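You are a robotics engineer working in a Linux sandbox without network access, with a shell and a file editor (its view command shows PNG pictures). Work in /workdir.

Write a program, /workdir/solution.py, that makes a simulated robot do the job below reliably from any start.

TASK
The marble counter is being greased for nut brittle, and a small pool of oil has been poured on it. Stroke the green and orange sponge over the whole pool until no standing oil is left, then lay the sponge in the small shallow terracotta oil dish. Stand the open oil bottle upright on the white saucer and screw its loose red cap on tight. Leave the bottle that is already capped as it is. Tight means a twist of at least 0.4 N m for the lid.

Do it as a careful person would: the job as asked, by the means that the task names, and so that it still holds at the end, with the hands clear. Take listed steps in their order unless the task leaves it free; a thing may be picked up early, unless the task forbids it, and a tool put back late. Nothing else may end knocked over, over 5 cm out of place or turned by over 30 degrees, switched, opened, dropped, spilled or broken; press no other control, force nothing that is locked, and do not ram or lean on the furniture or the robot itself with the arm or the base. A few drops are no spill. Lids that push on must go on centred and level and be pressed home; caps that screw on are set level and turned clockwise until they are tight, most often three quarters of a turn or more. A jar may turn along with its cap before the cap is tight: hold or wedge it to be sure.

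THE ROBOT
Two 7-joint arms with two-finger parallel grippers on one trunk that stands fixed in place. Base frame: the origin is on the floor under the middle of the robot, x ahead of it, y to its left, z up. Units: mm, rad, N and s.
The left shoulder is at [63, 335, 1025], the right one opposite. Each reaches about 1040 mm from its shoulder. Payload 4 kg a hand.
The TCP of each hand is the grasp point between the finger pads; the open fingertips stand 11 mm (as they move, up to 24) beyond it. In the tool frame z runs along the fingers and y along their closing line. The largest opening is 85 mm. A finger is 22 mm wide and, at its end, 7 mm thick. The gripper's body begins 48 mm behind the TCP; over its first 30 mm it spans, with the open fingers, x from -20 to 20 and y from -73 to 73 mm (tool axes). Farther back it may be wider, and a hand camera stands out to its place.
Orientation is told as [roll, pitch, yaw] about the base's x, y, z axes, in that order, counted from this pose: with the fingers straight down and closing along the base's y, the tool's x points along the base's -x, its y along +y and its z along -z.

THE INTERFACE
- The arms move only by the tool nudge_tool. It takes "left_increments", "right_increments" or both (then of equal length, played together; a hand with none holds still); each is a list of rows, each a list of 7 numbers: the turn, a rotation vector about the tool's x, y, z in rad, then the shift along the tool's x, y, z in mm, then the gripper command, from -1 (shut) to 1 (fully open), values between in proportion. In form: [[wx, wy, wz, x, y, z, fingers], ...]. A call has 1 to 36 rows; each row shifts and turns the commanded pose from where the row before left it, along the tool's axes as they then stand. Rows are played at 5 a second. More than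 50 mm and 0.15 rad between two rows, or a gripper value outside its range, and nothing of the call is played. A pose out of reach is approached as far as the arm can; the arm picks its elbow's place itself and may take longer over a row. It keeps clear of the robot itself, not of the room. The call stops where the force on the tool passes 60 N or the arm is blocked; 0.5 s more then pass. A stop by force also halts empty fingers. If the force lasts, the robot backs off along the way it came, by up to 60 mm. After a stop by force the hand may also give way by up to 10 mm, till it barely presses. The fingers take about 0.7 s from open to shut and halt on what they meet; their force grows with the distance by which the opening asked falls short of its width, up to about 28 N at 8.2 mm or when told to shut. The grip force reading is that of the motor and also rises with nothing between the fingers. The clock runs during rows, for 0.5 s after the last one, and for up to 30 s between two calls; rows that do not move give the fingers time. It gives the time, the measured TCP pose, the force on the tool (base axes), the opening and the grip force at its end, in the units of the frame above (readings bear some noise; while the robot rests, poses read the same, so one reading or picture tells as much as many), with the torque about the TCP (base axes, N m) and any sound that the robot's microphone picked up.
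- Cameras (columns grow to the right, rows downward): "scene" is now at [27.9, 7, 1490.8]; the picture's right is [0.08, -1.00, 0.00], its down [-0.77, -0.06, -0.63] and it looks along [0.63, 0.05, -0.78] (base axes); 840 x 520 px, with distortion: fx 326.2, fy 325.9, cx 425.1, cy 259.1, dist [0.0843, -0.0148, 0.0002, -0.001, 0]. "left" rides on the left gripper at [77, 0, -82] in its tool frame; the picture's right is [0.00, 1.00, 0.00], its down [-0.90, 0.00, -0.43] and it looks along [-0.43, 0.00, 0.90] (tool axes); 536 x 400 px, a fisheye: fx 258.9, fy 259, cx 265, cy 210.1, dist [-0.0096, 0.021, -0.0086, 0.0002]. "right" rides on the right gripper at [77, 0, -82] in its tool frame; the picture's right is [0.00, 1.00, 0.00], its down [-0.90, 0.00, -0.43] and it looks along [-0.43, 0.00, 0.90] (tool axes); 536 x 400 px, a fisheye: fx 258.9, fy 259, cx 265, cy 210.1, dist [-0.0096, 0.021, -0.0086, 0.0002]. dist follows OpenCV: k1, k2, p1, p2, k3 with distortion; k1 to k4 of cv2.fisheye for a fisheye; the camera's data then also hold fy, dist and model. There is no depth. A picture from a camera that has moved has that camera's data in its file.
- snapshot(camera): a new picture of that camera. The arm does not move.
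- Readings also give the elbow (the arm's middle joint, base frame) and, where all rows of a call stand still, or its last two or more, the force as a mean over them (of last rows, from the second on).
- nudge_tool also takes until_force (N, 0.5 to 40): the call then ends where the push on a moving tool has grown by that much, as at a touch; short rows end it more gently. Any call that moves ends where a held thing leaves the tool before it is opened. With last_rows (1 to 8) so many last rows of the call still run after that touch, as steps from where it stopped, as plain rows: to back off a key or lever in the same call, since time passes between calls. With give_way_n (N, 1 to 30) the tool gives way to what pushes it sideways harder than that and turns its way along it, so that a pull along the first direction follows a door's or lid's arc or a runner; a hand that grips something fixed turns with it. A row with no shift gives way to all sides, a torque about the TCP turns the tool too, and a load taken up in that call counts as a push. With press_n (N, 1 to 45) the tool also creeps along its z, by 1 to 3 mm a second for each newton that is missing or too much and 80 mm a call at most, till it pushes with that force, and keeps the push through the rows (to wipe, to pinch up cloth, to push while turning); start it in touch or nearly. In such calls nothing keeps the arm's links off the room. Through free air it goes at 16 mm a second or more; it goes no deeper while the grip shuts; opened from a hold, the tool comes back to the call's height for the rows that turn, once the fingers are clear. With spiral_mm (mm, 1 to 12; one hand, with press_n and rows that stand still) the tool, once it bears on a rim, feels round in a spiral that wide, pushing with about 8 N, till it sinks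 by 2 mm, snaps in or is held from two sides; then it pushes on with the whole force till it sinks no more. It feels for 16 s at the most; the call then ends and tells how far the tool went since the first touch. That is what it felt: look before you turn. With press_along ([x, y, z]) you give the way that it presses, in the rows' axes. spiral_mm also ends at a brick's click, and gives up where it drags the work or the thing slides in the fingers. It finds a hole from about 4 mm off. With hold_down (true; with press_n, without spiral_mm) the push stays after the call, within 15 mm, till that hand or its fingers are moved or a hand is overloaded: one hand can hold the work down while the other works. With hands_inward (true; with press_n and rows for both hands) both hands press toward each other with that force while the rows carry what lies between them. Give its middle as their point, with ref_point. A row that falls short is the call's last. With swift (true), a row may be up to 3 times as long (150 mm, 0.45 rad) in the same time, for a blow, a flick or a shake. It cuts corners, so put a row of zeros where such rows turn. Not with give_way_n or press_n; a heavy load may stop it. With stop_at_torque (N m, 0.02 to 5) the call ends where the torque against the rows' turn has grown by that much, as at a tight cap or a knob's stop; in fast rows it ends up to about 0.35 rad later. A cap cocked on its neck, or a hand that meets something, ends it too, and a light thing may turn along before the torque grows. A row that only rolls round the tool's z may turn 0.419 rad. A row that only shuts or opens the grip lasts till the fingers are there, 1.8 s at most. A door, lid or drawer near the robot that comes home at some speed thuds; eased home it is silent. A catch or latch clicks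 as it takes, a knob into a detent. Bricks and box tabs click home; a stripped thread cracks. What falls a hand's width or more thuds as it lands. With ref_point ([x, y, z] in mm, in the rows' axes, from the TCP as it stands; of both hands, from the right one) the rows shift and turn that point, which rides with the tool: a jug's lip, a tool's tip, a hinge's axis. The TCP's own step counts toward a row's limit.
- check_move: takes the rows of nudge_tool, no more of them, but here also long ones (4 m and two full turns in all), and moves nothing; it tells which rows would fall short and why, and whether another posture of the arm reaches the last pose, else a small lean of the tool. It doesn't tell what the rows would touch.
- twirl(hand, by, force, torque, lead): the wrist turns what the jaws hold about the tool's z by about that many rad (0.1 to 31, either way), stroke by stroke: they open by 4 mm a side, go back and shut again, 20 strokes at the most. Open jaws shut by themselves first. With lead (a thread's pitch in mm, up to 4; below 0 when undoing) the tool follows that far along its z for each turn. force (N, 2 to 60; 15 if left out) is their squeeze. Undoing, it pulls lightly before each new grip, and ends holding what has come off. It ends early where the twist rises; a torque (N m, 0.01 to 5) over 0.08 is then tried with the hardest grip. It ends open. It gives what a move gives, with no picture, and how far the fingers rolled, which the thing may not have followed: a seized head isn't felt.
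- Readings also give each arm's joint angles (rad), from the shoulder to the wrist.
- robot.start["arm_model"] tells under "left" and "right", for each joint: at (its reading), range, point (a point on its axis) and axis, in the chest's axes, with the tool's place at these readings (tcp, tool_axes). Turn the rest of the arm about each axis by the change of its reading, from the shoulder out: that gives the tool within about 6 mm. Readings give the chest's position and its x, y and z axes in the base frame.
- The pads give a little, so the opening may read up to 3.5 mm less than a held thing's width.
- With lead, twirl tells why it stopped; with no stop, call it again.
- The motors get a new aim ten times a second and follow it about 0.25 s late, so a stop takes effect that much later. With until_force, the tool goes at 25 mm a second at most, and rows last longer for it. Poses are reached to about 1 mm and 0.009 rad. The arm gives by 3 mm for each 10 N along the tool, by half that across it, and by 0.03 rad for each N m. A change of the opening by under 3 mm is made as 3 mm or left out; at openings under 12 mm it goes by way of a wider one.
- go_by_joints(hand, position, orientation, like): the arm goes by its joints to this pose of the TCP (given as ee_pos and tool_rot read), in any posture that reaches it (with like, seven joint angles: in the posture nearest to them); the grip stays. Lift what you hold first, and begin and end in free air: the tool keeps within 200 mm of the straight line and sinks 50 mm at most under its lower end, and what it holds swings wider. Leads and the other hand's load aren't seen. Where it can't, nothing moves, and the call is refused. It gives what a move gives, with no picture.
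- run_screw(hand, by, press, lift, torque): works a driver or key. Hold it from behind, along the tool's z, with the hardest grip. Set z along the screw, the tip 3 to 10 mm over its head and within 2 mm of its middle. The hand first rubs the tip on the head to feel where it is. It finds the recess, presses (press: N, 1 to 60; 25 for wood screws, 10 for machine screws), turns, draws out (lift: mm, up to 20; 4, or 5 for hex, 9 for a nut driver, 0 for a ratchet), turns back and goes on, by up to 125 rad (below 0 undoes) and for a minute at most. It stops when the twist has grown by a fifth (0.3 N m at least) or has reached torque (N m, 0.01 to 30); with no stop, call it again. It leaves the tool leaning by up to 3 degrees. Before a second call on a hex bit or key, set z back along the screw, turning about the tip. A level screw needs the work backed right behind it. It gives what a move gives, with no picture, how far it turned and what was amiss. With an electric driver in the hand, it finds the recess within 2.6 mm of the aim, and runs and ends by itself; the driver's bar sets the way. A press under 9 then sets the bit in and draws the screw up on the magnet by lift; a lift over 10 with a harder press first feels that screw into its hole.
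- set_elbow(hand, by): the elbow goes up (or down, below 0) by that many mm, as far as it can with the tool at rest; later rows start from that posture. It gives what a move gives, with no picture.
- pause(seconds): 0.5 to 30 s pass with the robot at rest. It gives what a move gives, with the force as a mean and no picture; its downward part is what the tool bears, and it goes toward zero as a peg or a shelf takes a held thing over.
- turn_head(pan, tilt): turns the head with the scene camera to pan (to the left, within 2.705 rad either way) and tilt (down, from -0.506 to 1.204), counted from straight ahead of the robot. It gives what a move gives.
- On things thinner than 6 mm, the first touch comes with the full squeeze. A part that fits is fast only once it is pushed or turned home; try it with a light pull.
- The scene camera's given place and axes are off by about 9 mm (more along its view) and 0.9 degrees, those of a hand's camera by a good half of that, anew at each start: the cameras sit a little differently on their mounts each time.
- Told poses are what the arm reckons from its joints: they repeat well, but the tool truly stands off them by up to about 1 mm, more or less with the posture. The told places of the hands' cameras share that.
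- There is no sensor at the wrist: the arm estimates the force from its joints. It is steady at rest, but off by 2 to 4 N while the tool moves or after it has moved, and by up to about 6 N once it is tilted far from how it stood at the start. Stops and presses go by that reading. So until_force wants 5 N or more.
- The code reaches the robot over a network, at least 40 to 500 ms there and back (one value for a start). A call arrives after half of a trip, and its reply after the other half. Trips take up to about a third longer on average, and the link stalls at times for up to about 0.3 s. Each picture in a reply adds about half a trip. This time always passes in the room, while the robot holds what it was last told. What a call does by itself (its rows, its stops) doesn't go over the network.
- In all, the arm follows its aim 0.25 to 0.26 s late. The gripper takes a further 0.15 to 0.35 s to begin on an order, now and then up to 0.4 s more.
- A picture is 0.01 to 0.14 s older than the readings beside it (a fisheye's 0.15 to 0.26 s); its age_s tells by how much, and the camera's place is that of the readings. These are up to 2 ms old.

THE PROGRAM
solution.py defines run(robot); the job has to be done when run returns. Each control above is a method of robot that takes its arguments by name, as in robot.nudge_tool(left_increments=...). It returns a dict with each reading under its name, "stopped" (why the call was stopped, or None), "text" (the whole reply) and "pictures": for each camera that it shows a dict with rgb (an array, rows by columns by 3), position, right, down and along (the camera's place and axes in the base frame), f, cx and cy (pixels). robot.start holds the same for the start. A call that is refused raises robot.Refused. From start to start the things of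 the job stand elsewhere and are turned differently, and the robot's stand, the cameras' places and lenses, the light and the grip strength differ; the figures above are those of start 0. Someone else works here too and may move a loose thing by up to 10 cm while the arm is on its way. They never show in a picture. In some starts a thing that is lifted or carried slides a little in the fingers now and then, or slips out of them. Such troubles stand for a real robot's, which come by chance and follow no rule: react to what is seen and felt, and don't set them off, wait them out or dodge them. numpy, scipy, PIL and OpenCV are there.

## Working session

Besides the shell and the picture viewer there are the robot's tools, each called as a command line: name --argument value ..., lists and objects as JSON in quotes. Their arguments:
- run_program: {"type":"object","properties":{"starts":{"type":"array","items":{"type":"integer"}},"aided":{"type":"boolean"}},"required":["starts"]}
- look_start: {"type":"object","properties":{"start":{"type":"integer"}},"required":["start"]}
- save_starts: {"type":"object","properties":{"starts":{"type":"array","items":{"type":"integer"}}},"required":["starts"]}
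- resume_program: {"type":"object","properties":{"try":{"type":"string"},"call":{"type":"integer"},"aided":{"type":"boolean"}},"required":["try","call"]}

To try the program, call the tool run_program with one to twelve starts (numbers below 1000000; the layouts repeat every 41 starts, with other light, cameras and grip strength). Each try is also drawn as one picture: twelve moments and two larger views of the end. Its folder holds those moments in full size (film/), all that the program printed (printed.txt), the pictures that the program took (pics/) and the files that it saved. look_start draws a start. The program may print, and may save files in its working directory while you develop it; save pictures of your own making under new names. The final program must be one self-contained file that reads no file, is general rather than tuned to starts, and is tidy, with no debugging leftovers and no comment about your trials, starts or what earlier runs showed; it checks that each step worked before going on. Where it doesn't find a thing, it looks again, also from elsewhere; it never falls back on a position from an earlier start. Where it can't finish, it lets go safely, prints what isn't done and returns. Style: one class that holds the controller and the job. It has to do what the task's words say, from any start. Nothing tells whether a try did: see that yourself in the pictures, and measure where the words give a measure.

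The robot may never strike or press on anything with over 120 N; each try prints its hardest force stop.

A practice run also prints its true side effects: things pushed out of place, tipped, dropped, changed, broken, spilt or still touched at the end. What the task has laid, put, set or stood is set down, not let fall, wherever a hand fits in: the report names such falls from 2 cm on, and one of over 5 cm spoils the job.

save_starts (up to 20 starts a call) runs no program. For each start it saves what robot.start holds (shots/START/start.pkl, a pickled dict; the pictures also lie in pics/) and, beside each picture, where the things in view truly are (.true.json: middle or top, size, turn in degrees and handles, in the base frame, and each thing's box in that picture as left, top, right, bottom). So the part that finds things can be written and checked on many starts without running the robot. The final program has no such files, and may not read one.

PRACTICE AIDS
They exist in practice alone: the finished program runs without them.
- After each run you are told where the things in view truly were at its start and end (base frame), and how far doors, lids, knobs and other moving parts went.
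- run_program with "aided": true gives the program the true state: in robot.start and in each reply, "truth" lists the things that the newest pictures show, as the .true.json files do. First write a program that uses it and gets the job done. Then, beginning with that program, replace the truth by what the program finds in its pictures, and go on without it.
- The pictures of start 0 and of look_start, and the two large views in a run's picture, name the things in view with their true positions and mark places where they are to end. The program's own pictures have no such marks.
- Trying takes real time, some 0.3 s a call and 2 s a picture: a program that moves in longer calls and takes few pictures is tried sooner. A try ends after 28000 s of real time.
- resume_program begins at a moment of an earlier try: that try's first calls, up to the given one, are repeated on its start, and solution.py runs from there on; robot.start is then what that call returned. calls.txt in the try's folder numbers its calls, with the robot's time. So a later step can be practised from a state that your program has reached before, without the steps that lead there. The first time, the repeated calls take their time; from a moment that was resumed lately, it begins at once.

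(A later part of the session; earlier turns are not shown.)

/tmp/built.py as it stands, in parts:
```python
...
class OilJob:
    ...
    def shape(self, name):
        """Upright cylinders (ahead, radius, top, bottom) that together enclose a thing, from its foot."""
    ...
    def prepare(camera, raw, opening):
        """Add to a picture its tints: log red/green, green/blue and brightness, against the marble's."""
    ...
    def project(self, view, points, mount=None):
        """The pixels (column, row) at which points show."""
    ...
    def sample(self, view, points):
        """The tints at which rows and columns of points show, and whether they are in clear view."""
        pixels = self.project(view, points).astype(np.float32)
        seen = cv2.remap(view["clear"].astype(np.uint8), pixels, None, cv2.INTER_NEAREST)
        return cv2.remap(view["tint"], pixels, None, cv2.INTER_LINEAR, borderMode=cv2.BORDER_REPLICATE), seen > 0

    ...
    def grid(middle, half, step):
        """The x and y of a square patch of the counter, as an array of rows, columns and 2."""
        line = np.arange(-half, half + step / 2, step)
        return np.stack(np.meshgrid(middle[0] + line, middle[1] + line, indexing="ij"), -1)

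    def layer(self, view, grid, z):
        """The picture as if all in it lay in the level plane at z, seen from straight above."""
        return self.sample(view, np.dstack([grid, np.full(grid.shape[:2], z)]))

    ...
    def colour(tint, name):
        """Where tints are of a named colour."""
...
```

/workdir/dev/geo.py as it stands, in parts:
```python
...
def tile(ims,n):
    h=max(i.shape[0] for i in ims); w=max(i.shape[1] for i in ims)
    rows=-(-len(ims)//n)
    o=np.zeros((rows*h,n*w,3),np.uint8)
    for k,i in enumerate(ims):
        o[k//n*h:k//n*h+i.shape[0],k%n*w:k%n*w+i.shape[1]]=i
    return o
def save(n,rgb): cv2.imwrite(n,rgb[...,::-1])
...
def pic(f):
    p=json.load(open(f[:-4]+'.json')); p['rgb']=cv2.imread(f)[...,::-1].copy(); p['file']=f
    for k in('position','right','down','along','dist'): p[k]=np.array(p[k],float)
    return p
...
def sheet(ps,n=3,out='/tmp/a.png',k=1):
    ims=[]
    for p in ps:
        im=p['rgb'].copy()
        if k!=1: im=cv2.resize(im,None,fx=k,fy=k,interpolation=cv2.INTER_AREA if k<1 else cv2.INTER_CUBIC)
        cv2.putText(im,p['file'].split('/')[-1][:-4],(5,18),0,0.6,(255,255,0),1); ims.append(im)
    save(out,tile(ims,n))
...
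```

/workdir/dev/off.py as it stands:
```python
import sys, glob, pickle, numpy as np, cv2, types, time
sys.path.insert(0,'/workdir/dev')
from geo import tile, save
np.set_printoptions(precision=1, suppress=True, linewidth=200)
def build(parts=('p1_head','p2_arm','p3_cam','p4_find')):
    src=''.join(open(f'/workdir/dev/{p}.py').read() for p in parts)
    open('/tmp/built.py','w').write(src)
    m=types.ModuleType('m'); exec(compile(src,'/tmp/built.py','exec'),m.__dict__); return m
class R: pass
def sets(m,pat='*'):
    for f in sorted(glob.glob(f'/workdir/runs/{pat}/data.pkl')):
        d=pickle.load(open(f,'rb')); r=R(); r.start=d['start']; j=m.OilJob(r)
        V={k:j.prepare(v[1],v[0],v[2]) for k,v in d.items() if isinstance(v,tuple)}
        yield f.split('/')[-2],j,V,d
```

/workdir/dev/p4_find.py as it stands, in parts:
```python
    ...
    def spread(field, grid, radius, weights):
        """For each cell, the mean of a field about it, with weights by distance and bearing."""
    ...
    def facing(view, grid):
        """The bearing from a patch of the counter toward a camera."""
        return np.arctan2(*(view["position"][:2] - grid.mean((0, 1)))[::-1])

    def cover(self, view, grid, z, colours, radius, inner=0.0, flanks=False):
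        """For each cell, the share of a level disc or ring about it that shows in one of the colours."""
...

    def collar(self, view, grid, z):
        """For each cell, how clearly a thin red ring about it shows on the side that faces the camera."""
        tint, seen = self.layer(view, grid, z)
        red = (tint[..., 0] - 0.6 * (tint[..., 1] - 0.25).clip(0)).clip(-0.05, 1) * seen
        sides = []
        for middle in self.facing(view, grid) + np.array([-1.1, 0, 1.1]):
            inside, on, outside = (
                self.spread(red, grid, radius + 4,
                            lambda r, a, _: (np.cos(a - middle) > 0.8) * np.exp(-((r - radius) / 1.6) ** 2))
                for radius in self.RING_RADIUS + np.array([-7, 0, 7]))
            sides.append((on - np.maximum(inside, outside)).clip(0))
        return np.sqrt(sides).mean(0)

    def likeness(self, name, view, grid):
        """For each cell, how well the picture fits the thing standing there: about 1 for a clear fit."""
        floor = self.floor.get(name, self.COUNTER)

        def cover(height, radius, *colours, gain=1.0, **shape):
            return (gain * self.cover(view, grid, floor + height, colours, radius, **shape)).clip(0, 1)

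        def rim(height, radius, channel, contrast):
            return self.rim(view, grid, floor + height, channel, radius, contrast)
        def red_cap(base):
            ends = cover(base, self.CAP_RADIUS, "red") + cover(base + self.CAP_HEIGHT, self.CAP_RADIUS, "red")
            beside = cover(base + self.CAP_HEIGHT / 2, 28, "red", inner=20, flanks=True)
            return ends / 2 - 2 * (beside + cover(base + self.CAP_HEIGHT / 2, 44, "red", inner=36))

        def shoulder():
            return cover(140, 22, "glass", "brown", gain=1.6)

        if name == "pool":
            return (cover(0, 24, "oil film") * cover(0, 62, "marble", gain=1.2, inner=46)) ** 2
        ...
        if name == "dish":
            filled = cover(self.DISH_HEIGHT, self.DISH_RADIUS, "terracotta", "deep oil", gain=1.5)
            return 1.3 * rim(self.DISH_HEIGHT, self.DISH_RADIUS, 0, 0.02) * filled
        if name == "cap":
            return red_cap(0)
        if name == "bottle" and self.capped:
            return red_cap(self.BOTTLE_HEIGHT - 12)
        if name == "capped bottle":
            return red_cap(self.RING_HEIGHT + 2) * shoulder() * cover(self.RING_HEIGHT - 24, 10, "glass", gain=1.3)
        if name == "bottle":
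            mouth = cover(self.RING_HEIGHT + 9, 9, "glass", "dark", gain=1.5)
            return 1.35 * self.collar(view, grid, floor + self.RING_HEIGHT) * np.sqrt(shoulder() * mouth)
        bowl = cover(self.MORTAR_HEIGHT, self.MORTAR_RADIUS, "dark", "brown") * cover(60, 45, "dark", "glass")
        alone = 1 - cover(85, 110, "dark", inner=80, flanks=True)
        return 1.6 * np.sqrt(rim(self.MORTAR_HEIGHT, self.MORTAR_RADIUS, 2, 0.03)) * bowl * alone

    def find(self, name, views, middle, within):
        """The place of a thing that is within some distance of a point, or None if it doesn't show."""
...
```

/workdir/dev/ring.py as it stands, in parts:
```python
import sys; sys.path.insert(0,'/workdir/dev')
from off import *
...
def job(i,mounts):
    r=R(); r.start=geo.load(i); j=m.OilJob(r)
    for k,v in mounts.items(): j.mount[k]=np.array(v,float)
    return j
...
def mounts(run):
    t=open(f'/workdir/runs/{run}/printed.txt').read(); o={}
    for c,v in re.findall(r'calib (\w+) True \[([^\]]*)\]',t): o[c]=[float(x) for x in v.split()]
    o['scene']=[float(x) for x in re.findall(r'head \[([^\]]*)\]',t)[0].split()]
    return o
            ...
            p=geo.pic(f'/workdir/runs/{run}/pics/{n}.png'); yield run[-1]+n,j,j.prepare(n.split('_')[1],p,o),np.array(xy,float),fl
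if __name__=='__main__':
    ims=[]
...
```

run_program --starts '[5]' --aided true

```text
start 5: the program ran to its end; ended at 36 s after 19 calls; force stops 0; side effects: none; picture: runs/017_start5/film.png
truly, at the start (base frame, mm): polishing pad middle [523.0, -123.0, 946.0]; board oil dish middle [568.0, 2.0, 941.0], turned -99.0 degrees; oil bottle middle [862.0, 49.0, 1029.0], turned -100.0 degrees; saucer middle [348.0, -136.0, 938.0], turned 78.0 degrees; hob front left knob middle [390.0, 160.0, 950.0], turned to 0.0 degrees (shut 0.0, open 160.0); hob back left knob middle [510.0, 160.0, 950.0], turned to 0.0 degrees (shut 0.0, open 160.0); curtain ring middle [232.0, 121.0, 870.0], slid to 0.0 (shut 0.0, open 160.0); lid middle [737.0, 36.0, 1123.0], turned -80.0 degrees; hob back right knob middle [630.0, 160.0, 950.0], turned to 0.0 degrees (shut 0.0, open 160.0); curtain ring middle [232.0, -15.0, 870.0], slid to 0.0 (shut 0.0, open 80.0); lid middle [620.0, -150.0, 938.0], turned -90.0 degrees; vinegar bottle middle [737.0, 36.0, 1029.0], turned -80.0 degrees
truly, at the end (base frame, mm): polishing pad middle [523.0, -123.0, 946.0]; board oil dish middle [568.0, 2.0, 941.0], turned -99.0 degrees; oil bottle middle [862.0, 49.0, 1029.0], turned -100.0 degrees; saucer middle [348.0, -136.0, 938.0], turned 78.0 degrees; hob front left knob middle [390.0, 160.0, 950.0], turned to 0.0 degrees (shut 0.0, open 160.0); hob back left knob middle [510.0, 160.0, 950.0], turned to 0.0 degrees (shut 0.0, open 160.0); lid middle [620.0, -150.0, 938.0], turned -90.0 degrees; curtain ring middle [232.0, -15.0, 870.0], slid to 0.0 (shut 0.0, open 80.0)
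truly, parts that move: hob front left knob turns from 0 (shut) to 160 (open) degrees: 0 at the start, 0 to 0 on the way, 0 at the end; hob back left knob turns from 0 (shut) to 160 (open) degrees: 0 at the start, 0 to 0 on the way, 0 at the end; curtain ring slides from 0 (shut) to 160 (open) mm: 0 at the start, 0 to 0 on the way, 0 at the end; hob back right knob turns from 0 (shut) to 160 (open) degrees: 0 at the start, 0 to 0 on the way, 0 at the end; curtain ring slides from 0 (shut) to 80 (open) mm: 0 at the start, 0 to 0 on the way, 0 at the end; hob front right knob turns from 0 (shut) to 160 (open) degrees: 0 at the start, 0 to 0 on the way, 0 at the end; strip light switch turns from -10 (shut) to 10 (open) degrees: -10 at the start, -10 to -10 on the way, -10 at the end; oven isolator switch turns from -10 (shut) to 10 (open) degrees: 10 at the start, 10 to 10 on the way, 10 at the end
35.  280. 1436.]
 t4 [ 330.  401. 1240.] [-50.  20.] q [ 0.02 -0.15  0.53  1.41 -0.27  1.79  1.31] elbow [  -1.  337. 1441.]
 t6 [ 350.  284. 1196.] [-70.  35.] q [ 0.13 -0.17  0.5   1.7  -0.53  1.6   1.57] elbow [  -7.  345. 1440.]
 t7 [ 371.  170. 1150.] [-90.  50.] q [ 0.21  0.04  0.48  1.84 -0.85  1.57  1.99] elbow [  82.  332. 1445.]
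 t9 [ 391.   54. 1104.] [-110.   65.] q [ 0.3   0.41  0.38  1.77 -1.11  1.7   2.3 ] elbow [ 225.  285. 1409.]
 t10 [ 412.  -62. 1061.] [-130.   80.] q [ 0.3   0.86  0.04  1.35 -1.19  1.82  2.3 ] elbow [ 365.  241. 1300.]
time: 11.2
left_ee_pos: [412.0, -61.5, 1061.0]
left_tool_rot: [-0.037, 1.396, 0.836]
left_ft_force: [-0.4, 2.1, -0.1]
left_torque: [0.15, 0.1, 0.25]
left_grip_width: 85.2
left_grip_force: 0.0
left_joi
up t11 [ 412.  -62. 1061.] [-130.   80.] q [ 0.3   0.85  0.04  1.35 -1.19  1.81  2.3 ] elbow [ 364.  241. 1301.]
 t12 [ 380.  -62. 1060.] [-130.   80.] q [ 0.31  0.8   0.03  1.49 -1.19  1.76  2.36] elbow [ 349.  243. 1318.]
 t13 [ 366.  -52. 1061.] [-110.   80.] q [ 0.26  0.61  0.05  1.92 -1.38  1.53  2.54] elbow [ 294.  273. 1370.]
 t14 [ 348.  -40. 1059.] [-90.  80.] q [ 0.29  0.43  0.09  2.33 -1.71  1.36  2.75] elbow [ 230.  285. 1407.]
 t16 [ 340.  181. 1150.] [-70.  50.] q [ 0.03 -0.24  0.3   2.08 -0.84  1.31  1.72] elbow [ -36.  339. 1434.]
 t18 [ 330.  399. 1241.] [-50.  20.] q [-0.13 -0.15  0.41  1.42 -0.29  1.79  1.33] elbow [   1.  328. 1441.]
 t21 [ 699.  198. 1248.] [-15.  63.] q [ 0.24  0.16  0.1   1.57 -0.37  0.34  0.39] elbow [ 127.  319. 1440.]
 t23 [ 800.   60. 1250.] [-15.  63.] q [ 0.58  0.5   0.34  1.1  -0.12  0.47 -0.04] elbow [ 233.  224. 1393.]
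 t25 [ 583.  -43. 1225.] [-35.  63.] q [ 0.74  0.14  0.14  1.67 -0.07  0.22  0.05] elbow [ 109.  293. 1441.]
 t28 [ 372. -143. 1199.] [-55.  64.] q [ 1.01 -0.01  0.01  1.95  0.3   0.09 -0.33] elbow [  62.  338. 1446.]
 t29 [ 351.   36. 1218.] [-54.  49.] q [ 1.24 -0.36  0.37  1.9   0.1   0.73  0.06] elbow [  19.  470. 1420.]
 t32 [ 343.  218. 1228.] [-51.  34.] q [ 1.24 -0.55  0.58  1.72  0.16  1.29  0.26] elbow [  -4.  537. 1385.]
 t33 [ 330.  400. 1239.] [-50.  21.] q [ 1.29 -0.61  0.85  1.43  0.31  1.79  0.53] elbow [   1.  561. 1371.]
time: 36.0
left_ee_pos: [330.5, 400.0, 1240.1]
left_tool_rot: [0.002, 0.351, 2.271]
left_ft_force: [-2.3, 2.3, 2.1]
left_torque: [-0.14, -0.37, 0.02]
left_grip_width: 85.2
left_grip_force: 0.1
left_jo
up t36 [ 330.  400. 1240.] [-50.  20.] q [ 0.33 -0.2   0.73  1.42 -0.2   1.76  1.22] elbow [ -13.  363. 1438.]
```

```bash
cat /workdir/runs/017_start5/printed.txt
```

```text
 t0 [ 364.   96. 1239.] [-180.    0.] q [ 0.65  0.21 -0.01  0.99  0.    1.94  2.49] elbow [ 135.  280. 1436.]
 t4 [ 330.  401. 1240.] [-50.  20.] q [ 0.02 -0.15  0.53  1.41 -0.27  1.79  1.31] elbow [  -1.  337. 1441.]
 t6 [ 350.  284. 1196.] [-70.  35.] q [ 0.13 -0.17  0.5   1.7  -0.53  1.6   1.57] elbow [  -7.  345. 1440.]
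 t7 [ 371.  170. 1150.] [-90.  50.] q [ 0.21  0.04  0.48  1.84 -0.85  1.57  1.99] elbow [  82.  332. 1445.]
 t9 [ 391.   54. 1104.] [-110.   65.] q [ 0.3   0.41  0.38  1.77 -1.11  1.7   2.3 ] elbow [ 225.  285. 1409.]
 t10 [ 412.  -62. 1061.] [-130.   80.] q [ 0.3   0.86  0.04  1.35 -1.19  1.82  2.3 ] elbow [ 365.  241. 1300.]
time: 11.2
left_ee_pos: [412.0, -61.5, 1061.0]
left_tool_rot: [-0.037, 1.396, 0.836]
left_ft_force: [-0.4, 2.1, -0.1]
left_torque: [0.15, 0.1, 0.25]
left_grip_width: 85.2
left_grip_force: 0.0
left_joi
up t11 [ 412.  -62. 1061.] [-130.   80.] q [ 0.3   0.85  0.04  1.35 -1.19  1.81  2.3 ] elbow [ 364.  241. 1301.]
 t12 [ 380.  -62. 1060.] [-130.   80.] q [ 0.31  0.8   0.03  1.49 -1.19  1.76  2.36] elbow [ 349.  243. 1318.]
 t13 [ 366.  -52. 1061.] [-110.   80.] q [ 0.26  0.61  0.05  1.92 -1.38  1.53  2.54] elbow [ 294.  273. 1370.]
 t14 [ 348.  -40. 1059.] [-90.  80.] q [ 0.29  0.43  0.09  2.33 -1.71  1.36  2.75] elbow [ 230.  285. 1407.]
 t16 [ 340.  181. 1150.] [-70.  50.] q [ 0.03 -0.24  0.3   2.08 -0.84  1.31  1.72] elbow [ -36.  339. 1434.]
 t18 [ 330.  399. 1241.] [-50.  20.] q [-0.13 -0.15  0.41  1.42 -0.29  1.79  1.33] elbow [   1.  328. 1441.]
 t21 [ 699.  198. 1248.] [-15.  63.] q [ 0.24  0.16  0.1   1.57 -0.37  0.34  0.39] elbow [ 127.  319. 1440.]
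 t23 [ 800.   60. 1250.] [-15.  63.] q [ 0.58  0.5   0.34  1.1  -0.12  0.47 -0.04] elbow [ 233.  224. 1393.]
 t25 [ 583.  -43. 1225.] [-35.  63.] q [ 0.74  0.14  0.14  1.67 -0.07  0.22  0.05] elbow [ 109.  293. 1441.]
 t28 [ 372. -143. 1199.] [-55.  64.] q [ 1.01 -0.01  0.01  1.95  0.3   0.09 -0.33] elbow [  62.  338. 1446.]
 t29 [ 351.   36. 1218.] [-54.  49.] q [ 1.24 -0.36  0.37  1.9   0.1   0.73  0.06] elbow [  19.  470. 1420.]
 t32 [ 343.  218. 1228.] [-51.  34.] q [ 1.24 -0.55  0.58  1.72  0.16  1.29  0.26] elbow [  -4.  537. 1385.]
 t33 [ 330.  400. 1239.] [-50.  21.] q [ 1.29 -0.61  0.85  1.43  0.31  1.79  0.53] elbow [   1.  561. 1371.]
time: 36.0
left_ee_pos: [330.5, 400.0, 1240.1]
left_tool_rot: [0.002, 0.351, 2.271]
left_ft_force: [-2.3, 2.3, 2.1]
left_torque: [-0.14, -0.37, 0.02]
left_grip_width: 85.2
left_grip_force: 0.1
left_jo
up t36 [ 330.  400. 1240.] [-50.  20.] q [ 0.33 -0.2   0.73  1.42 -0.2   1.76  1.22] elbow [ -13.  363. 1438.]
```

```bash
cd /workdir/dev; cat > steep.py <<'E'
import sys; sys.path.insert(0,'/workdir/dev')
from ring import *
import ring
def hovers(run):
    t=open(f'/workdir/runs/{run}/printed.txt').read()
    L=re.findall(r'\[(\d+) t\d+\] +lid \[([^\]]*)\] vlid .*? bottle \[([^\]]*)\] \S+ pose \[([^\]]*)\]',t)
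    P=[geo.pic(f) for f in sorted(glob.glob(f'/workdir/runs/{run}/pics/*t.png'))]
    for n,lid,b,pose in L:
        lid,b,pose=[np.array(x.replace(',',' ').split(),float) for x in(lid,b,pose)]
        for p in P:
            A=np.array([p['down'],p['along']]); x=-0.9*A[0]-0.43*A[1]; z=-0.43*A[0]+0.9*A[1]; x/=np.linalg.norm(x); z/=np.linalg.norm(z)
            if np.linalg.norm(p['position']-77*x+82*z-pose)<0.9 and not p.get('used'): p['used']=1; yield p,lid,b,pose,x,z; break
if __name__=='__main__':
  for run in sys.argv[1:]:
    j=job(0,mounts(run))
    for p,lid,b,pose,x,z in hovers(run):
        if lid[2]<1140: continue
        cam=p['file'].split('_')[-1][:-4]; v=j.prepare(cam,p,31.5); j.floor['bottle']=935
        L=np.arctan2(x[2],-z[2]); way=x[:2]/np.linalg.norm(x[:2])
        r=j.find('bottle',[v],b[:2],20); sc=j.dbg
        grip=pose+17*z; nominal=grip[2]-9-11*np.sin(L); j.floor['cap']=nominal
        c=j.find('cap',[v],grip[:2],20)
        print(run,p['file'][-13:-4],'L%.0f'%np.degrees(L),'ring',None if r is None else r-b[:2],sc.round(2),'| cap',None if c is None else (c-lid[:2]),j.dbg.round(2),'true along %.1f dz %.1f'%((lid[:2]-grip[:2])@way,lid[2]-8-nominal),'seen along',None if c is None else round((c-grip[:2])@way,1))
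E
python3 - <<'E'
s=open('/workdir/dev/p4_find.py').read()
old=s[s.index('    def collar('):s.index('    def likeness(')]
new='''    def collar(self, view, grid, z):
        """For each cell, how clearly a thin red ring about it shows on the side that faces the camera.

        From straight above it shows all round, but the oil's colour fills it.
        """
        tint, seen = self.layer(view, grid, z)
        red = (tint[..., 0] - 0.6 * (tint[..., 1] - 0.25).clip(0)).clip(-0.05, 1) * seen

        def arc(middle, radius):
            return self.spread(red, grid, radius + 4,
                               lambda r, a, _: (np.cos(a - middle) > 0.8) * np.exp(-((r - radius) / 1.6) ** 2))

        middles = self.facing(view, grid) + np.arange(5) * 2 * np.pi / 5
        inside, on, outside = (np.array([arc(middle, self.RING_RADIUS + out) for middle in middles]) for out in (-7, 0, 6))
        aslant = np.sqrt((on - np.maximum(inside, outside)).clip(0))[[4, 0, 1]].mean(0)
        from_above = np.sqrt((on - outside).clip(0)).mean(0)
        steep = np.linalg.norm(grid - view["position"][:2], axis=-1) < 0.3 * (view["position"][2] - z)
        return np.where(steep, from_above, aslant)

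'''
s=s.replace(old,new)
s=s.replace('''mouth = cover(self.RING_HEIGHT + 9, 9, "glass", "dark", gain=1.5)''','''mouth = cover(self.RING_HEIGHT + 9, 9, "glass", "dark", "deep oil", "terracotta", gain=1.5)''')
open('/workdir/dev/p4_find.py','w').write(s)
E
export OMP_NUM_THREADS=1; python3 steep.py 016_start1 016_start2 016_start3 016_start6
python3 - <<'E'
import sys; sys.path.insert(0,'/workdir/dev')
from geo import *
import glob
fs=['/workdir/runs/016_start3/pics/116_left.png','/workdir/runs/016_start2/pics/117_right.png']+sorted(glob.glob('/workdir/runs/016_start4/pics/*left.png'))[-1:]
sheet([pic(f) for f in fs],3)
E
```

```text
016_start2 /156_left L15 ring None [0.3] | cap [0.7 4.2] [0.6] true along 1.6 dz -0.1 seen along -1.1
016_start3 /154_left L24 ring [ 0.4 -0. ] [0.7] | cap [-2.4  0.3] [0.7] true along -0.1 dz 0.2 seen along -1.6
016_start3 /193_left L27 ring [0.7 0.8] [0.6] | cap [-1.3 -0.6] [0.7] true along -1.2 dz 1.0 seen along -1.6
016_start6 /189_left L18 ring None [0.3] | cap [-0.7  1.7] [0.6] true along 1.4 dz -0.0 seen along -0.5
016_start6 /227_left L18 ring None [0.3] | cap [-1.4  1.9] [0.7] true along 1.7 dz 1.0 seen along -0.6
```

View /tmp/a.png

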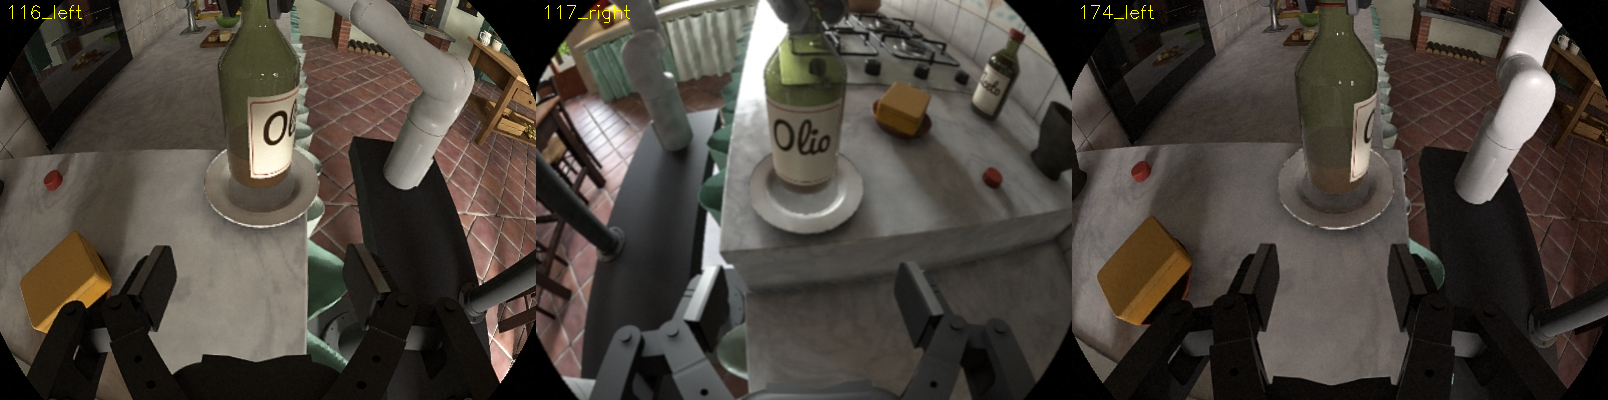

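```bash
cd /workdir/dev; sed -i 's/<0.9 and not/<2.5 and not/' steep.py; cat > /tmp/v.py <<'E'
import sys; sys.path.insert(0,'/workdir/dev')
from steep import *
ims=[];ims2=[];ims3=[]
for run in ('016_start1','016_start2','016_start3','016_start6'):
    j=job(0,mounts(run))
    for k,(p,lid,b,pose,x,z) in enumerate(hovers(run)):
        if k>0 and run!='016_start3' or k==1: continue
        cam=p['file'].split('_')[-1][:-4]; v=j.prepare(cam,p,31.5)
        g=j.grid(b[:2],45,0.3); t,seen=j.layer(v,g,1116)
        px=j.project(v,np.dstack([g,np.full(g.shape[:2],1116)])).astype(np.float32)
        ims.append(np.clip(cv2.remap(p['rgb'],px,None,cv2.INTER_CUBIC)*1.6,0,255).astype(np.uint8))
        red=(t[...,0]-0.6*(t[...,1]-0.25).clip(0)).clip(0,1)*seen
        ims2.append(cv2.applyColorMap((red*255).astype(np.uint8),cv2.COLORMAP_JET)[...,::-1])
        ims3.append(cv2.applyColorMap(((t[...,0]-t[...,1]).clip(-.5,1)*170+85).astype(np.uint8),cv2.COLORMAP_JET)[...,::-1])
        r=np.linalg.norm(g-b[:2],axis=-1)
        print(run,[(q,*np.median(t[(np.abs(r-q)<0.7)],0).round(2).tolist()) for q in(4,8,11,13,15,17,20,24)])
save('/tmp/a.png',tile(ims+ims2+ims3,len(ims)))
E
python3 /tmp/v.py | sed 's/00000[0-9]*//g;s/99999[0-9]*//g'
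```

```text
016_start2 [(4, 0.87, 1.22, -1.28), (8, 0.82, 1.03, -1.26), (11, 0.63, 0.56, -1.16), (13, 0.46, 0.34, -1.22), (15, 0.6, 0.25, -1.23), (17, 0.28, 0.20, -0.93), (20, 0.07, 0.2, -0.73), (24, 0.05, 0.09, -0.62)]
016_start3 [(4, 0.91, 0.63, -1.84), (8, 0.93, 0.56, -1.85), (11, 0.63, 0.36, -1.5), (13, 0.31, 0.25, -1.03), (15, 0.68, 0.23, -0.97), (17, 0.23, 0.18, -0.85), (20, 0.00, 0.21, -0.76), (24, 0.01, 0.12, -0.62)]
016_start3 [(4, 1.07, 0.66, -1.99), (8, 0.75, 0.46, -1.71), (11, 0.4, 0.25, -1.23), (13, 0.28, 0.23, -1.13), (15, 0.43, 0.25, -1.13), (17, 0.15, 0.23, -0.91), (20, 0.01, 0.2, -0.70), (24, 0.01, 0.11, -0.57)]
016_start6 [(4, 0.87, 1.08, -1.30), (8, 0.8, 1.12, -1.34), (11, 0.68, 0.68, -1.2), (13, 0.51, 0.31, -1.05), (15, 0.62, 0.23, -0.88), (17, 0.25, 0.21, -0.79), (20, 0.05, 0.23, -0.70), (24, 0.02, 0.17, -0.66)]
```

View /tmp/a.png

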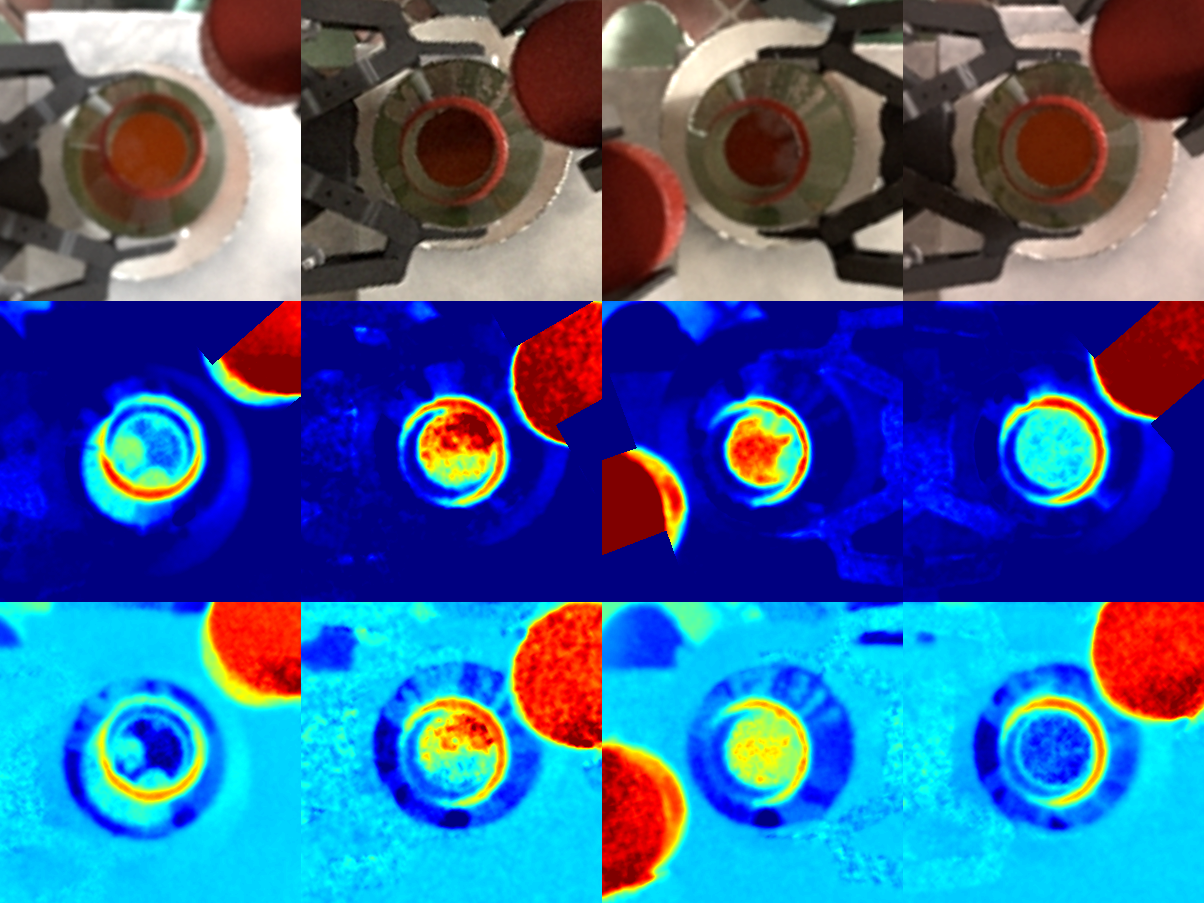

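```bash
cd /workdir/dev; python3 - <<'E'
s=open('p4_find.py').read()
old=s[s.index('    def collar('):s.index('    def likeness(')]
new='''    def collar(self, view, grid, z):
        """For each cell, how clearly a thin red ring shows about it, round a neck of glass.

        Seen aslant its near side shows. From straight above it shows all round, but the oil fills it.
        """
        tint, seen = self.layer(view, grid, z)
        red = (tint[..., 0] - 0.6 * (tint[..., 1] - 0.25).clip(0)).clip(-0.05, 1) * seen
        middles = self.facing(view, grid) + np.array([-1.1, 0, 1.1, 2.4, -2.4])

        def arcs(radius):
            return np.array([self.spread(red, grid, radius + 4, lambda r, a, _: (np.cos(a - middle) > 0.8)
                                         * np.exp(-((r - radius) / 1.6) ** 2)) for middle in middles])

        inside, on, outside = (arcs(self.RING_RADIUS + out) for out in (-7, 0, 7))
        neck = (1.5 * self.cover(view, grid, z + 9, ["glass", "dark"], 9)).clip(0, 1)
        aslant = np.sqrt((on - np.maximum(inside, outside)).clip(0) * neck)[:3].mean(0)
        from_above = np.sqrt((on - arcs(self.RING_RADIUS + 4)).clip(0)).mean(0)
        steep = np.linalg.norm(grid - view["position"][:2], axis=-1) < 0.3 * (view["position"][2] - z)
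        return np.where(steep, np.maximum(from_above, aslant), aslant)

'''
s=s.replace(old,new)
a=s.index('            mouth = cover('); b=s.index('        bowl = cover')
s=s[:a]+'''            return 1.35 * self.collar(view, grid, floor + self.RING_HEIGHT) * np.sqrt(shoulder())
'''+s[b:]
open('p4_find.py','w').write(s)
E
cat > /tmp/p.py <<'E'
s=open('/workdir/dev/steep.py').read()
s=s.replace("x=-0.9*A[0]-0.43*A[1]; z=-0.43*A[0]+0.9*A[1]","x=-0.9003*A[0]-0.4352*A[1]; z=-0.4352*A[0]+0.9003*A[1]").replace("<2.5 and not","<3.5 and not").replace("sc.round(2)","'%.2f'%sc[0]").replace("j.dbg.round(2)","'%.2f'%j.dbg[0]")
open('/workdir/dev/steep.py','w').write(s)
E
python3 /tmp/p.py; export OMP_NUM_THREADS=1; grep " lid \[" ../runs/016_start1/printed.txt | head -3;  python3 steep.py 016_start1 016_start2 016_start3 016_start6;  python3 ring.py | cut -c1-12,100- | paste - - - | grep -o "score [0-9.]* false [0-9.]*" | tr '\n' ';'
```

```text
[135 t239]    lid [269.0, -170.0, 1168.0] vlid [737.0, 36.0, 1123.0] bottle [284.0, -143.0, 1034.0] 0 pose [ 268.  -171.2 1181.1]
[143 t257]    TRUTH lid [619.0, -151.0, 944.0] -> [624.0, -153.0, 938.0] tilt 0 held [None, None]
[173 t309]    lid [267.0, -170.0, 1170.0] vlid [737.0, 36.0, 1123.0] bottle [282.0, -142.0, 1034.0] 0 pose [ 265.9 -170.7 1180. ]
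016_start1 164_right L-0 ring [-1.  -1.7] 1.10 | cap [ 0.6 -2.7] 0.63 true along 1.6 dz 4.9 seen along -0.4
016_start1 207_right L-0 ring [-1.  -1.5] 1.09 | cap None 0.53 true along 1.2 dz 8.0 seen along None
016_start1 248_right L0 ring [-1.4 -1. ] 1.05 | cap [ 0.7 -2. ] 0.62 true along 2.0 dz 2.2 seen along 0.5
016_start2 /156_left L15 ring None 0.52 | cap [0.7 4.2] 0.57 true along 1.5 dz -0.0 seen along -1.2
016_start2 /194_left L15 ring None 0.52 | cap [0.1 4.4] 0.56 true along 2.1 dz 0.1 seen along -1.2
016_start2 /232_left L15 ring [-0.6 -0.2] 0.55 | cap [0.5 4.2] 0.55 true along 2.0 dz -0.4 seen along -0.9
016_start3 /154_left L25 ring [0.2 0.2] 0.64 | cap [-2.5  0.4] 0.69 true along -0.1 dz 0.2 seen along -1.7
016_start3 /193_left L27 ring [0.5 0.9] 0.65 | cap [-1.3 -0.6] 0.70 true along -1.2 dz 1.1 seen along -1.6
016_start3 231_right L15 ring [0.  1.5] 0.66 | cap [-1.4 -0.6] 0.68 true along -0.2 dz -1.4 seen along -0.2
016_start6 /151_left L24 ring [-0.2 -0.4] 0.62 | cap [-0.4  0.6] 0.69 true along -0.2 dz 0.2 seen along -1.0
016_start6 /189_left L18 ring None 0.53 | cap [-0.8  1.7] 0.65 true along 1.3 dz 0.0 seen along -0.6
016_start6 /227_left L19 ring None 0.54 | cap [-1.3  1.8] 0.66 true along 1.6 dz 1.0 seen along -0.6
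score 0.91 false 0.41;score 0.93 false 0.36;score 1.06 false 0.42;score 1.09 false 0.40;score 1.01 false 0.18;score 0.98 false 0.18;score 0.79 false 0.21;score 1.07 false 0.29;score 1.11 false 0.35;score 1.05 false 0.22;score 1.03 false 0.16;score 0.00 false 0.17;score 1.08 false 0.21;score 1.06 false 0.46;score 1.06 false 0.19;score 0.00 false 0.00;score 1.06 false 0.20;score 0.00 false 0.00;score 0.00 false 0.00;score 0.00 false 0.00;score 1.11 false 0.18;score 0.95 false 0.23;score 1.05 false 0.11;score 1.07 false 0.15;score 1.01 false 0.10;score 1.05 false 0.16;score 1.10 false 0.20;score 0.80 false 0.39;score 0.94 false 0.19;score 1.09 false 0.19;score 0.54 false 0.36;
```

```bash
cd /workdir/dev; python3 - <<'E'
s=open('p4_find.py').read()
old=s[s.index('        neck = (1.5'):s.index('    def likeness(')]
new='''        neck = (1.5 * self.cover(view, grid, z + 9, ["glass", "dark"], 9)).clip(0, 1)
        shoulder = (1.6 * self.cover(view, grid, z - 41, ["glass", "brown"], 22)).clip(0, 1)
        body = (1.6 * self.cover(view, grid, z - 55, ["glass", "brown"], 33, inner=25)).clip(0, 1)
        aslant = np.sqrt((on - np.maximum(inside, outside)).clip(0) * neck * shoulder)[:3].mean(0)
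        from_above = np.sqrt((on - arcs(self.RING_RADIUS + 4)).clip(0) * body).mean(0)
        steep = np.linalg.norm(grid - view["position"][:2], axis=-1) < 0.3 * (view["position"][2] - z)
        return np.maximum(aslant, from_above * steep)

'''
s=s.replace(old,new)
s=s.replace("self.RING_HEIGHT) * np.sqrt(shoulder())","self.RING_HEIGHT)")
s=s.replace('''        def shoulder():
            return cover(140, 22, "glass", "brown", gain=1.6)

''','')
s=s.replace('''red_cap(self.RING_HEIGHT + 2) * shoulder() * cover(self.RING_HEIGHT - 24, 10, "glass", gain=1.3)''','''red_cap(self.RING_HEIGHT + 2) * cover(150, 14, "glass", gain=1.5)''')
open('p4_find.py','w').write(s)
s=open('steep.py').read()
s=s.replace("c=j.find('cap',[v],grip[:2],20)","""ah=np.arange(0,30,0.25); W=np.r_[way,0]; ac=np.array([way[1],-way[0],0]); pts=np.r_[grip[:2],nominal]+ah[:,None,None]*W+np.arange(-3,4)[:,None]*ac
        on=j.colour(j.sample(v,pts)[0],'red').mean(1)>0.5; c=grip[:2]+way*(ah[np.argmin(np.r_[on,False])-1]-15.7)""")
open('steep.py','w').write(s)
E
export OMP_NUM_THREADS=1; python3 steep.py 016_start1 016_start2 016_start3 016_start6;  python3 ring.py | cut -c1-12,100- | paste - - - | grep -o "score [0-9.]* false [0-9.]*" | tr '\n' ';'; python3 ev.py bottle "capped bottle" | cut -c1-150
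```

```text
016_start1 164_right L-0 ring [-1.  -1.7] 1.10 | cap [-2.3 -3.3] 1.10 true along 1.6 dz 4.9 seen along -2.5
016_start1 207_right L-0 ring [-1.  -1.5] 1.09 | cap [-3.6 -5. ] 1.09 true along 1.2 dz 8.0 seen along -5.0
016_start1 248_right L0 ring [-1.4 -1. ] 1.05 | cap [-1.6 -2.4] 1.05 true along 2.0 dz 2.2 seen along -0.9
016_start2 /156_left L15 ring [-1.2 -0. ] 0.81 | cap [-1.8  2.1] 0.81 true along 1.5 dz -0.0 seen along -1.2
016_start2 /194_left L15 ring [-1.3  0.1] 0.81 | cap [-1.3  1.9] 0.81 true along 2.1 dz 0.1 seen along -0.2
016_start2 /232_left L15 ring [-0.8 -0.1] 0.82 | cap [-2.2  2.7] 0.82 true along 2.0 dz -0.4 seen along -1.4
016_start3 /154_left L25 ring [0.1 0.1] 0.88 | cap [-0.9  1.9] 0.88 true along -0.1 dz 0.2 seen along -2.2
016_start3 /193_left L27 ring [0.5 0.9] 0.84 | cap [0.2 0.8] 0.84 true along -1.2 dz 1.1 seen along -1.7
016_start3 231_right L15 ring [-0.   1.5] 0.77 | cap [-0.7  0.8] 0.77 true along -0.2 dz -1.4 seen along 0.8
016_start6 /151_left L24 ring [-0.2 -0.3] 0.85 | cap [-1.   0.1] 0.85 true along -0.2 dz 0.2 seen along -0.9
016_start6 /189_left L18 ring [-0.4 -1.1] 0.82 | cap [-1.3  1. ] 0.82 true along 1.3 dz 0.0 seen along -0.2
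016_start6 /227_left L19 ring [-1.1 -0.6] 0.82 | cap [-1.4  1.6] 0.82 true along 1.6 dz 1.0 seen along -0.4
score 0.91 false 0.41;score 0.93 false 0.36;score 1.06 false 0.42;score 1.09 false 0.40;score 1.01 false 0.18;score 0.98 false 0.18;score 0.79 false 0.21;score 1.07 false 0.36;score 1.11 false 0.23;score 1.05 false 0.21;score 1.03 false 0.16;score 0.00 false 0.14;score 1.08 false 0.21;score 1.06 false 0.31;score 1.06 false 0.19;score 0.00 false 0.00;score 1.06 false 0.20;score 0.00 false 0.00;score 0.00 false 0.00;score 0.00 false 0.00;score 1.11 false 0.18;score 0.95 false 0.17;score 1.05 false 0.11;score 1.07 false 0.18;score 1.01 false 0.10;score 1.05 false 0.18;score 1.10 false 0.20;score 0.83 false 0.33;score 0.94 false 0.18;score 1.09 false 0.19;score 0.54 false 0.18;bottle [(0.62, '17', 'right2', [594, 0]), (0.53, '6', 'leftfar', [594, 186]), (0.51, '17', 'leftfar', [650, 112]), (0.51, '0', 'leftfar', [652, 186])]
   0  None(0.50) |  -0.1, -5.8(0.96 0.23) |   1.3, -1.5(0.95) |   0.1, -0.4(0.91) |   0.7, -1.0(0.94 0.89)
   1  None(0.39) |   9.1, -4.7(0.76 0.02) |   1.3,  0.4(0.76) |  -1.9,  0.3(0.65) |   0.3,  0.2(0.73 0.57)
   17 None(0.47) |  -5.3,  3.8(0.00 0.89) |  -0.1, -0.4(0.83) |   1.5,  1.7(0.90) |   0.6,  0.6(0.77 0.86)
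   6  None(0.47) |   3.0, -1.7(1.00 0.00) |   0.5, -1.7(1.02) |   1.9,  1.8(0.91) |   1.3, -0.2(0.96 0.76)
   8  None(0.46) |   6.4, -7.5(0.99 0.09) |   2.5, -0.1(0.99) |  -0.6, -0.8(0.83) |   1.4, -0.4(0.96 0.73)
   9  None(0.41) |   4.3, -8.7(0.74 0.00) |  -1.1,  0.7(0.73) | None(0.45) |  -0.7,  0.7(0.73 0.17)
capped bottle [(0.16, '17', 'scene', [928, 86]), (0.15, '17', 'rightfar', [798, -102]), (0.14, '8', 'leftfar', [796, -34]), (0.13, '17', 'right0', [56
   0  -27.6, -9.2(0.71) |  -1.6, -2.2(0.94 0.78) |  -0.5,  1.0(0.95) |  -1.8, -1.1(0.84) |  -0.6,  0.7(0.95 0.83)
   1   -4.7,  8.5(0.75) |  -0.8, -2.9(0.91 0.64) |  -1.1,  0.8(0.97) |  -2.3, -0.2(0.91) |  -1.4,  0.6(0.97 0.90)
   17  51.2, -3.3(0.90) |  -1.1, -2.3(0.96 0.69) |   0.5,  0.4(0.96) |  -2.4,  1.7(0.85) |  -1.2,  1.3(0.95 0.83)
   6   16.8, 11.7(0.74) |   2.7, -0.5(0.87 0.57) |  -0.7, -0.6(0.96) |   1.6,  2.1(0.87) |  -0.3, -0.2(0.95 0.86)
   8   17.7,  6.0(0.82) |   3.1, -0.8(0.92 0.75) |   0.9,  1.7(0.98) |  -2.7, -1.3(0.84) |  -0.0,  1.4(0.97 0.82)
   9  -21.7, 10.3(0.81) |  -3.0, -5.2(0.86 0.54) |  -1.4,  0.8(0.98) |   2.9,  1.1(0.86) |   1.0,  0.3(0.96 0.84)
```

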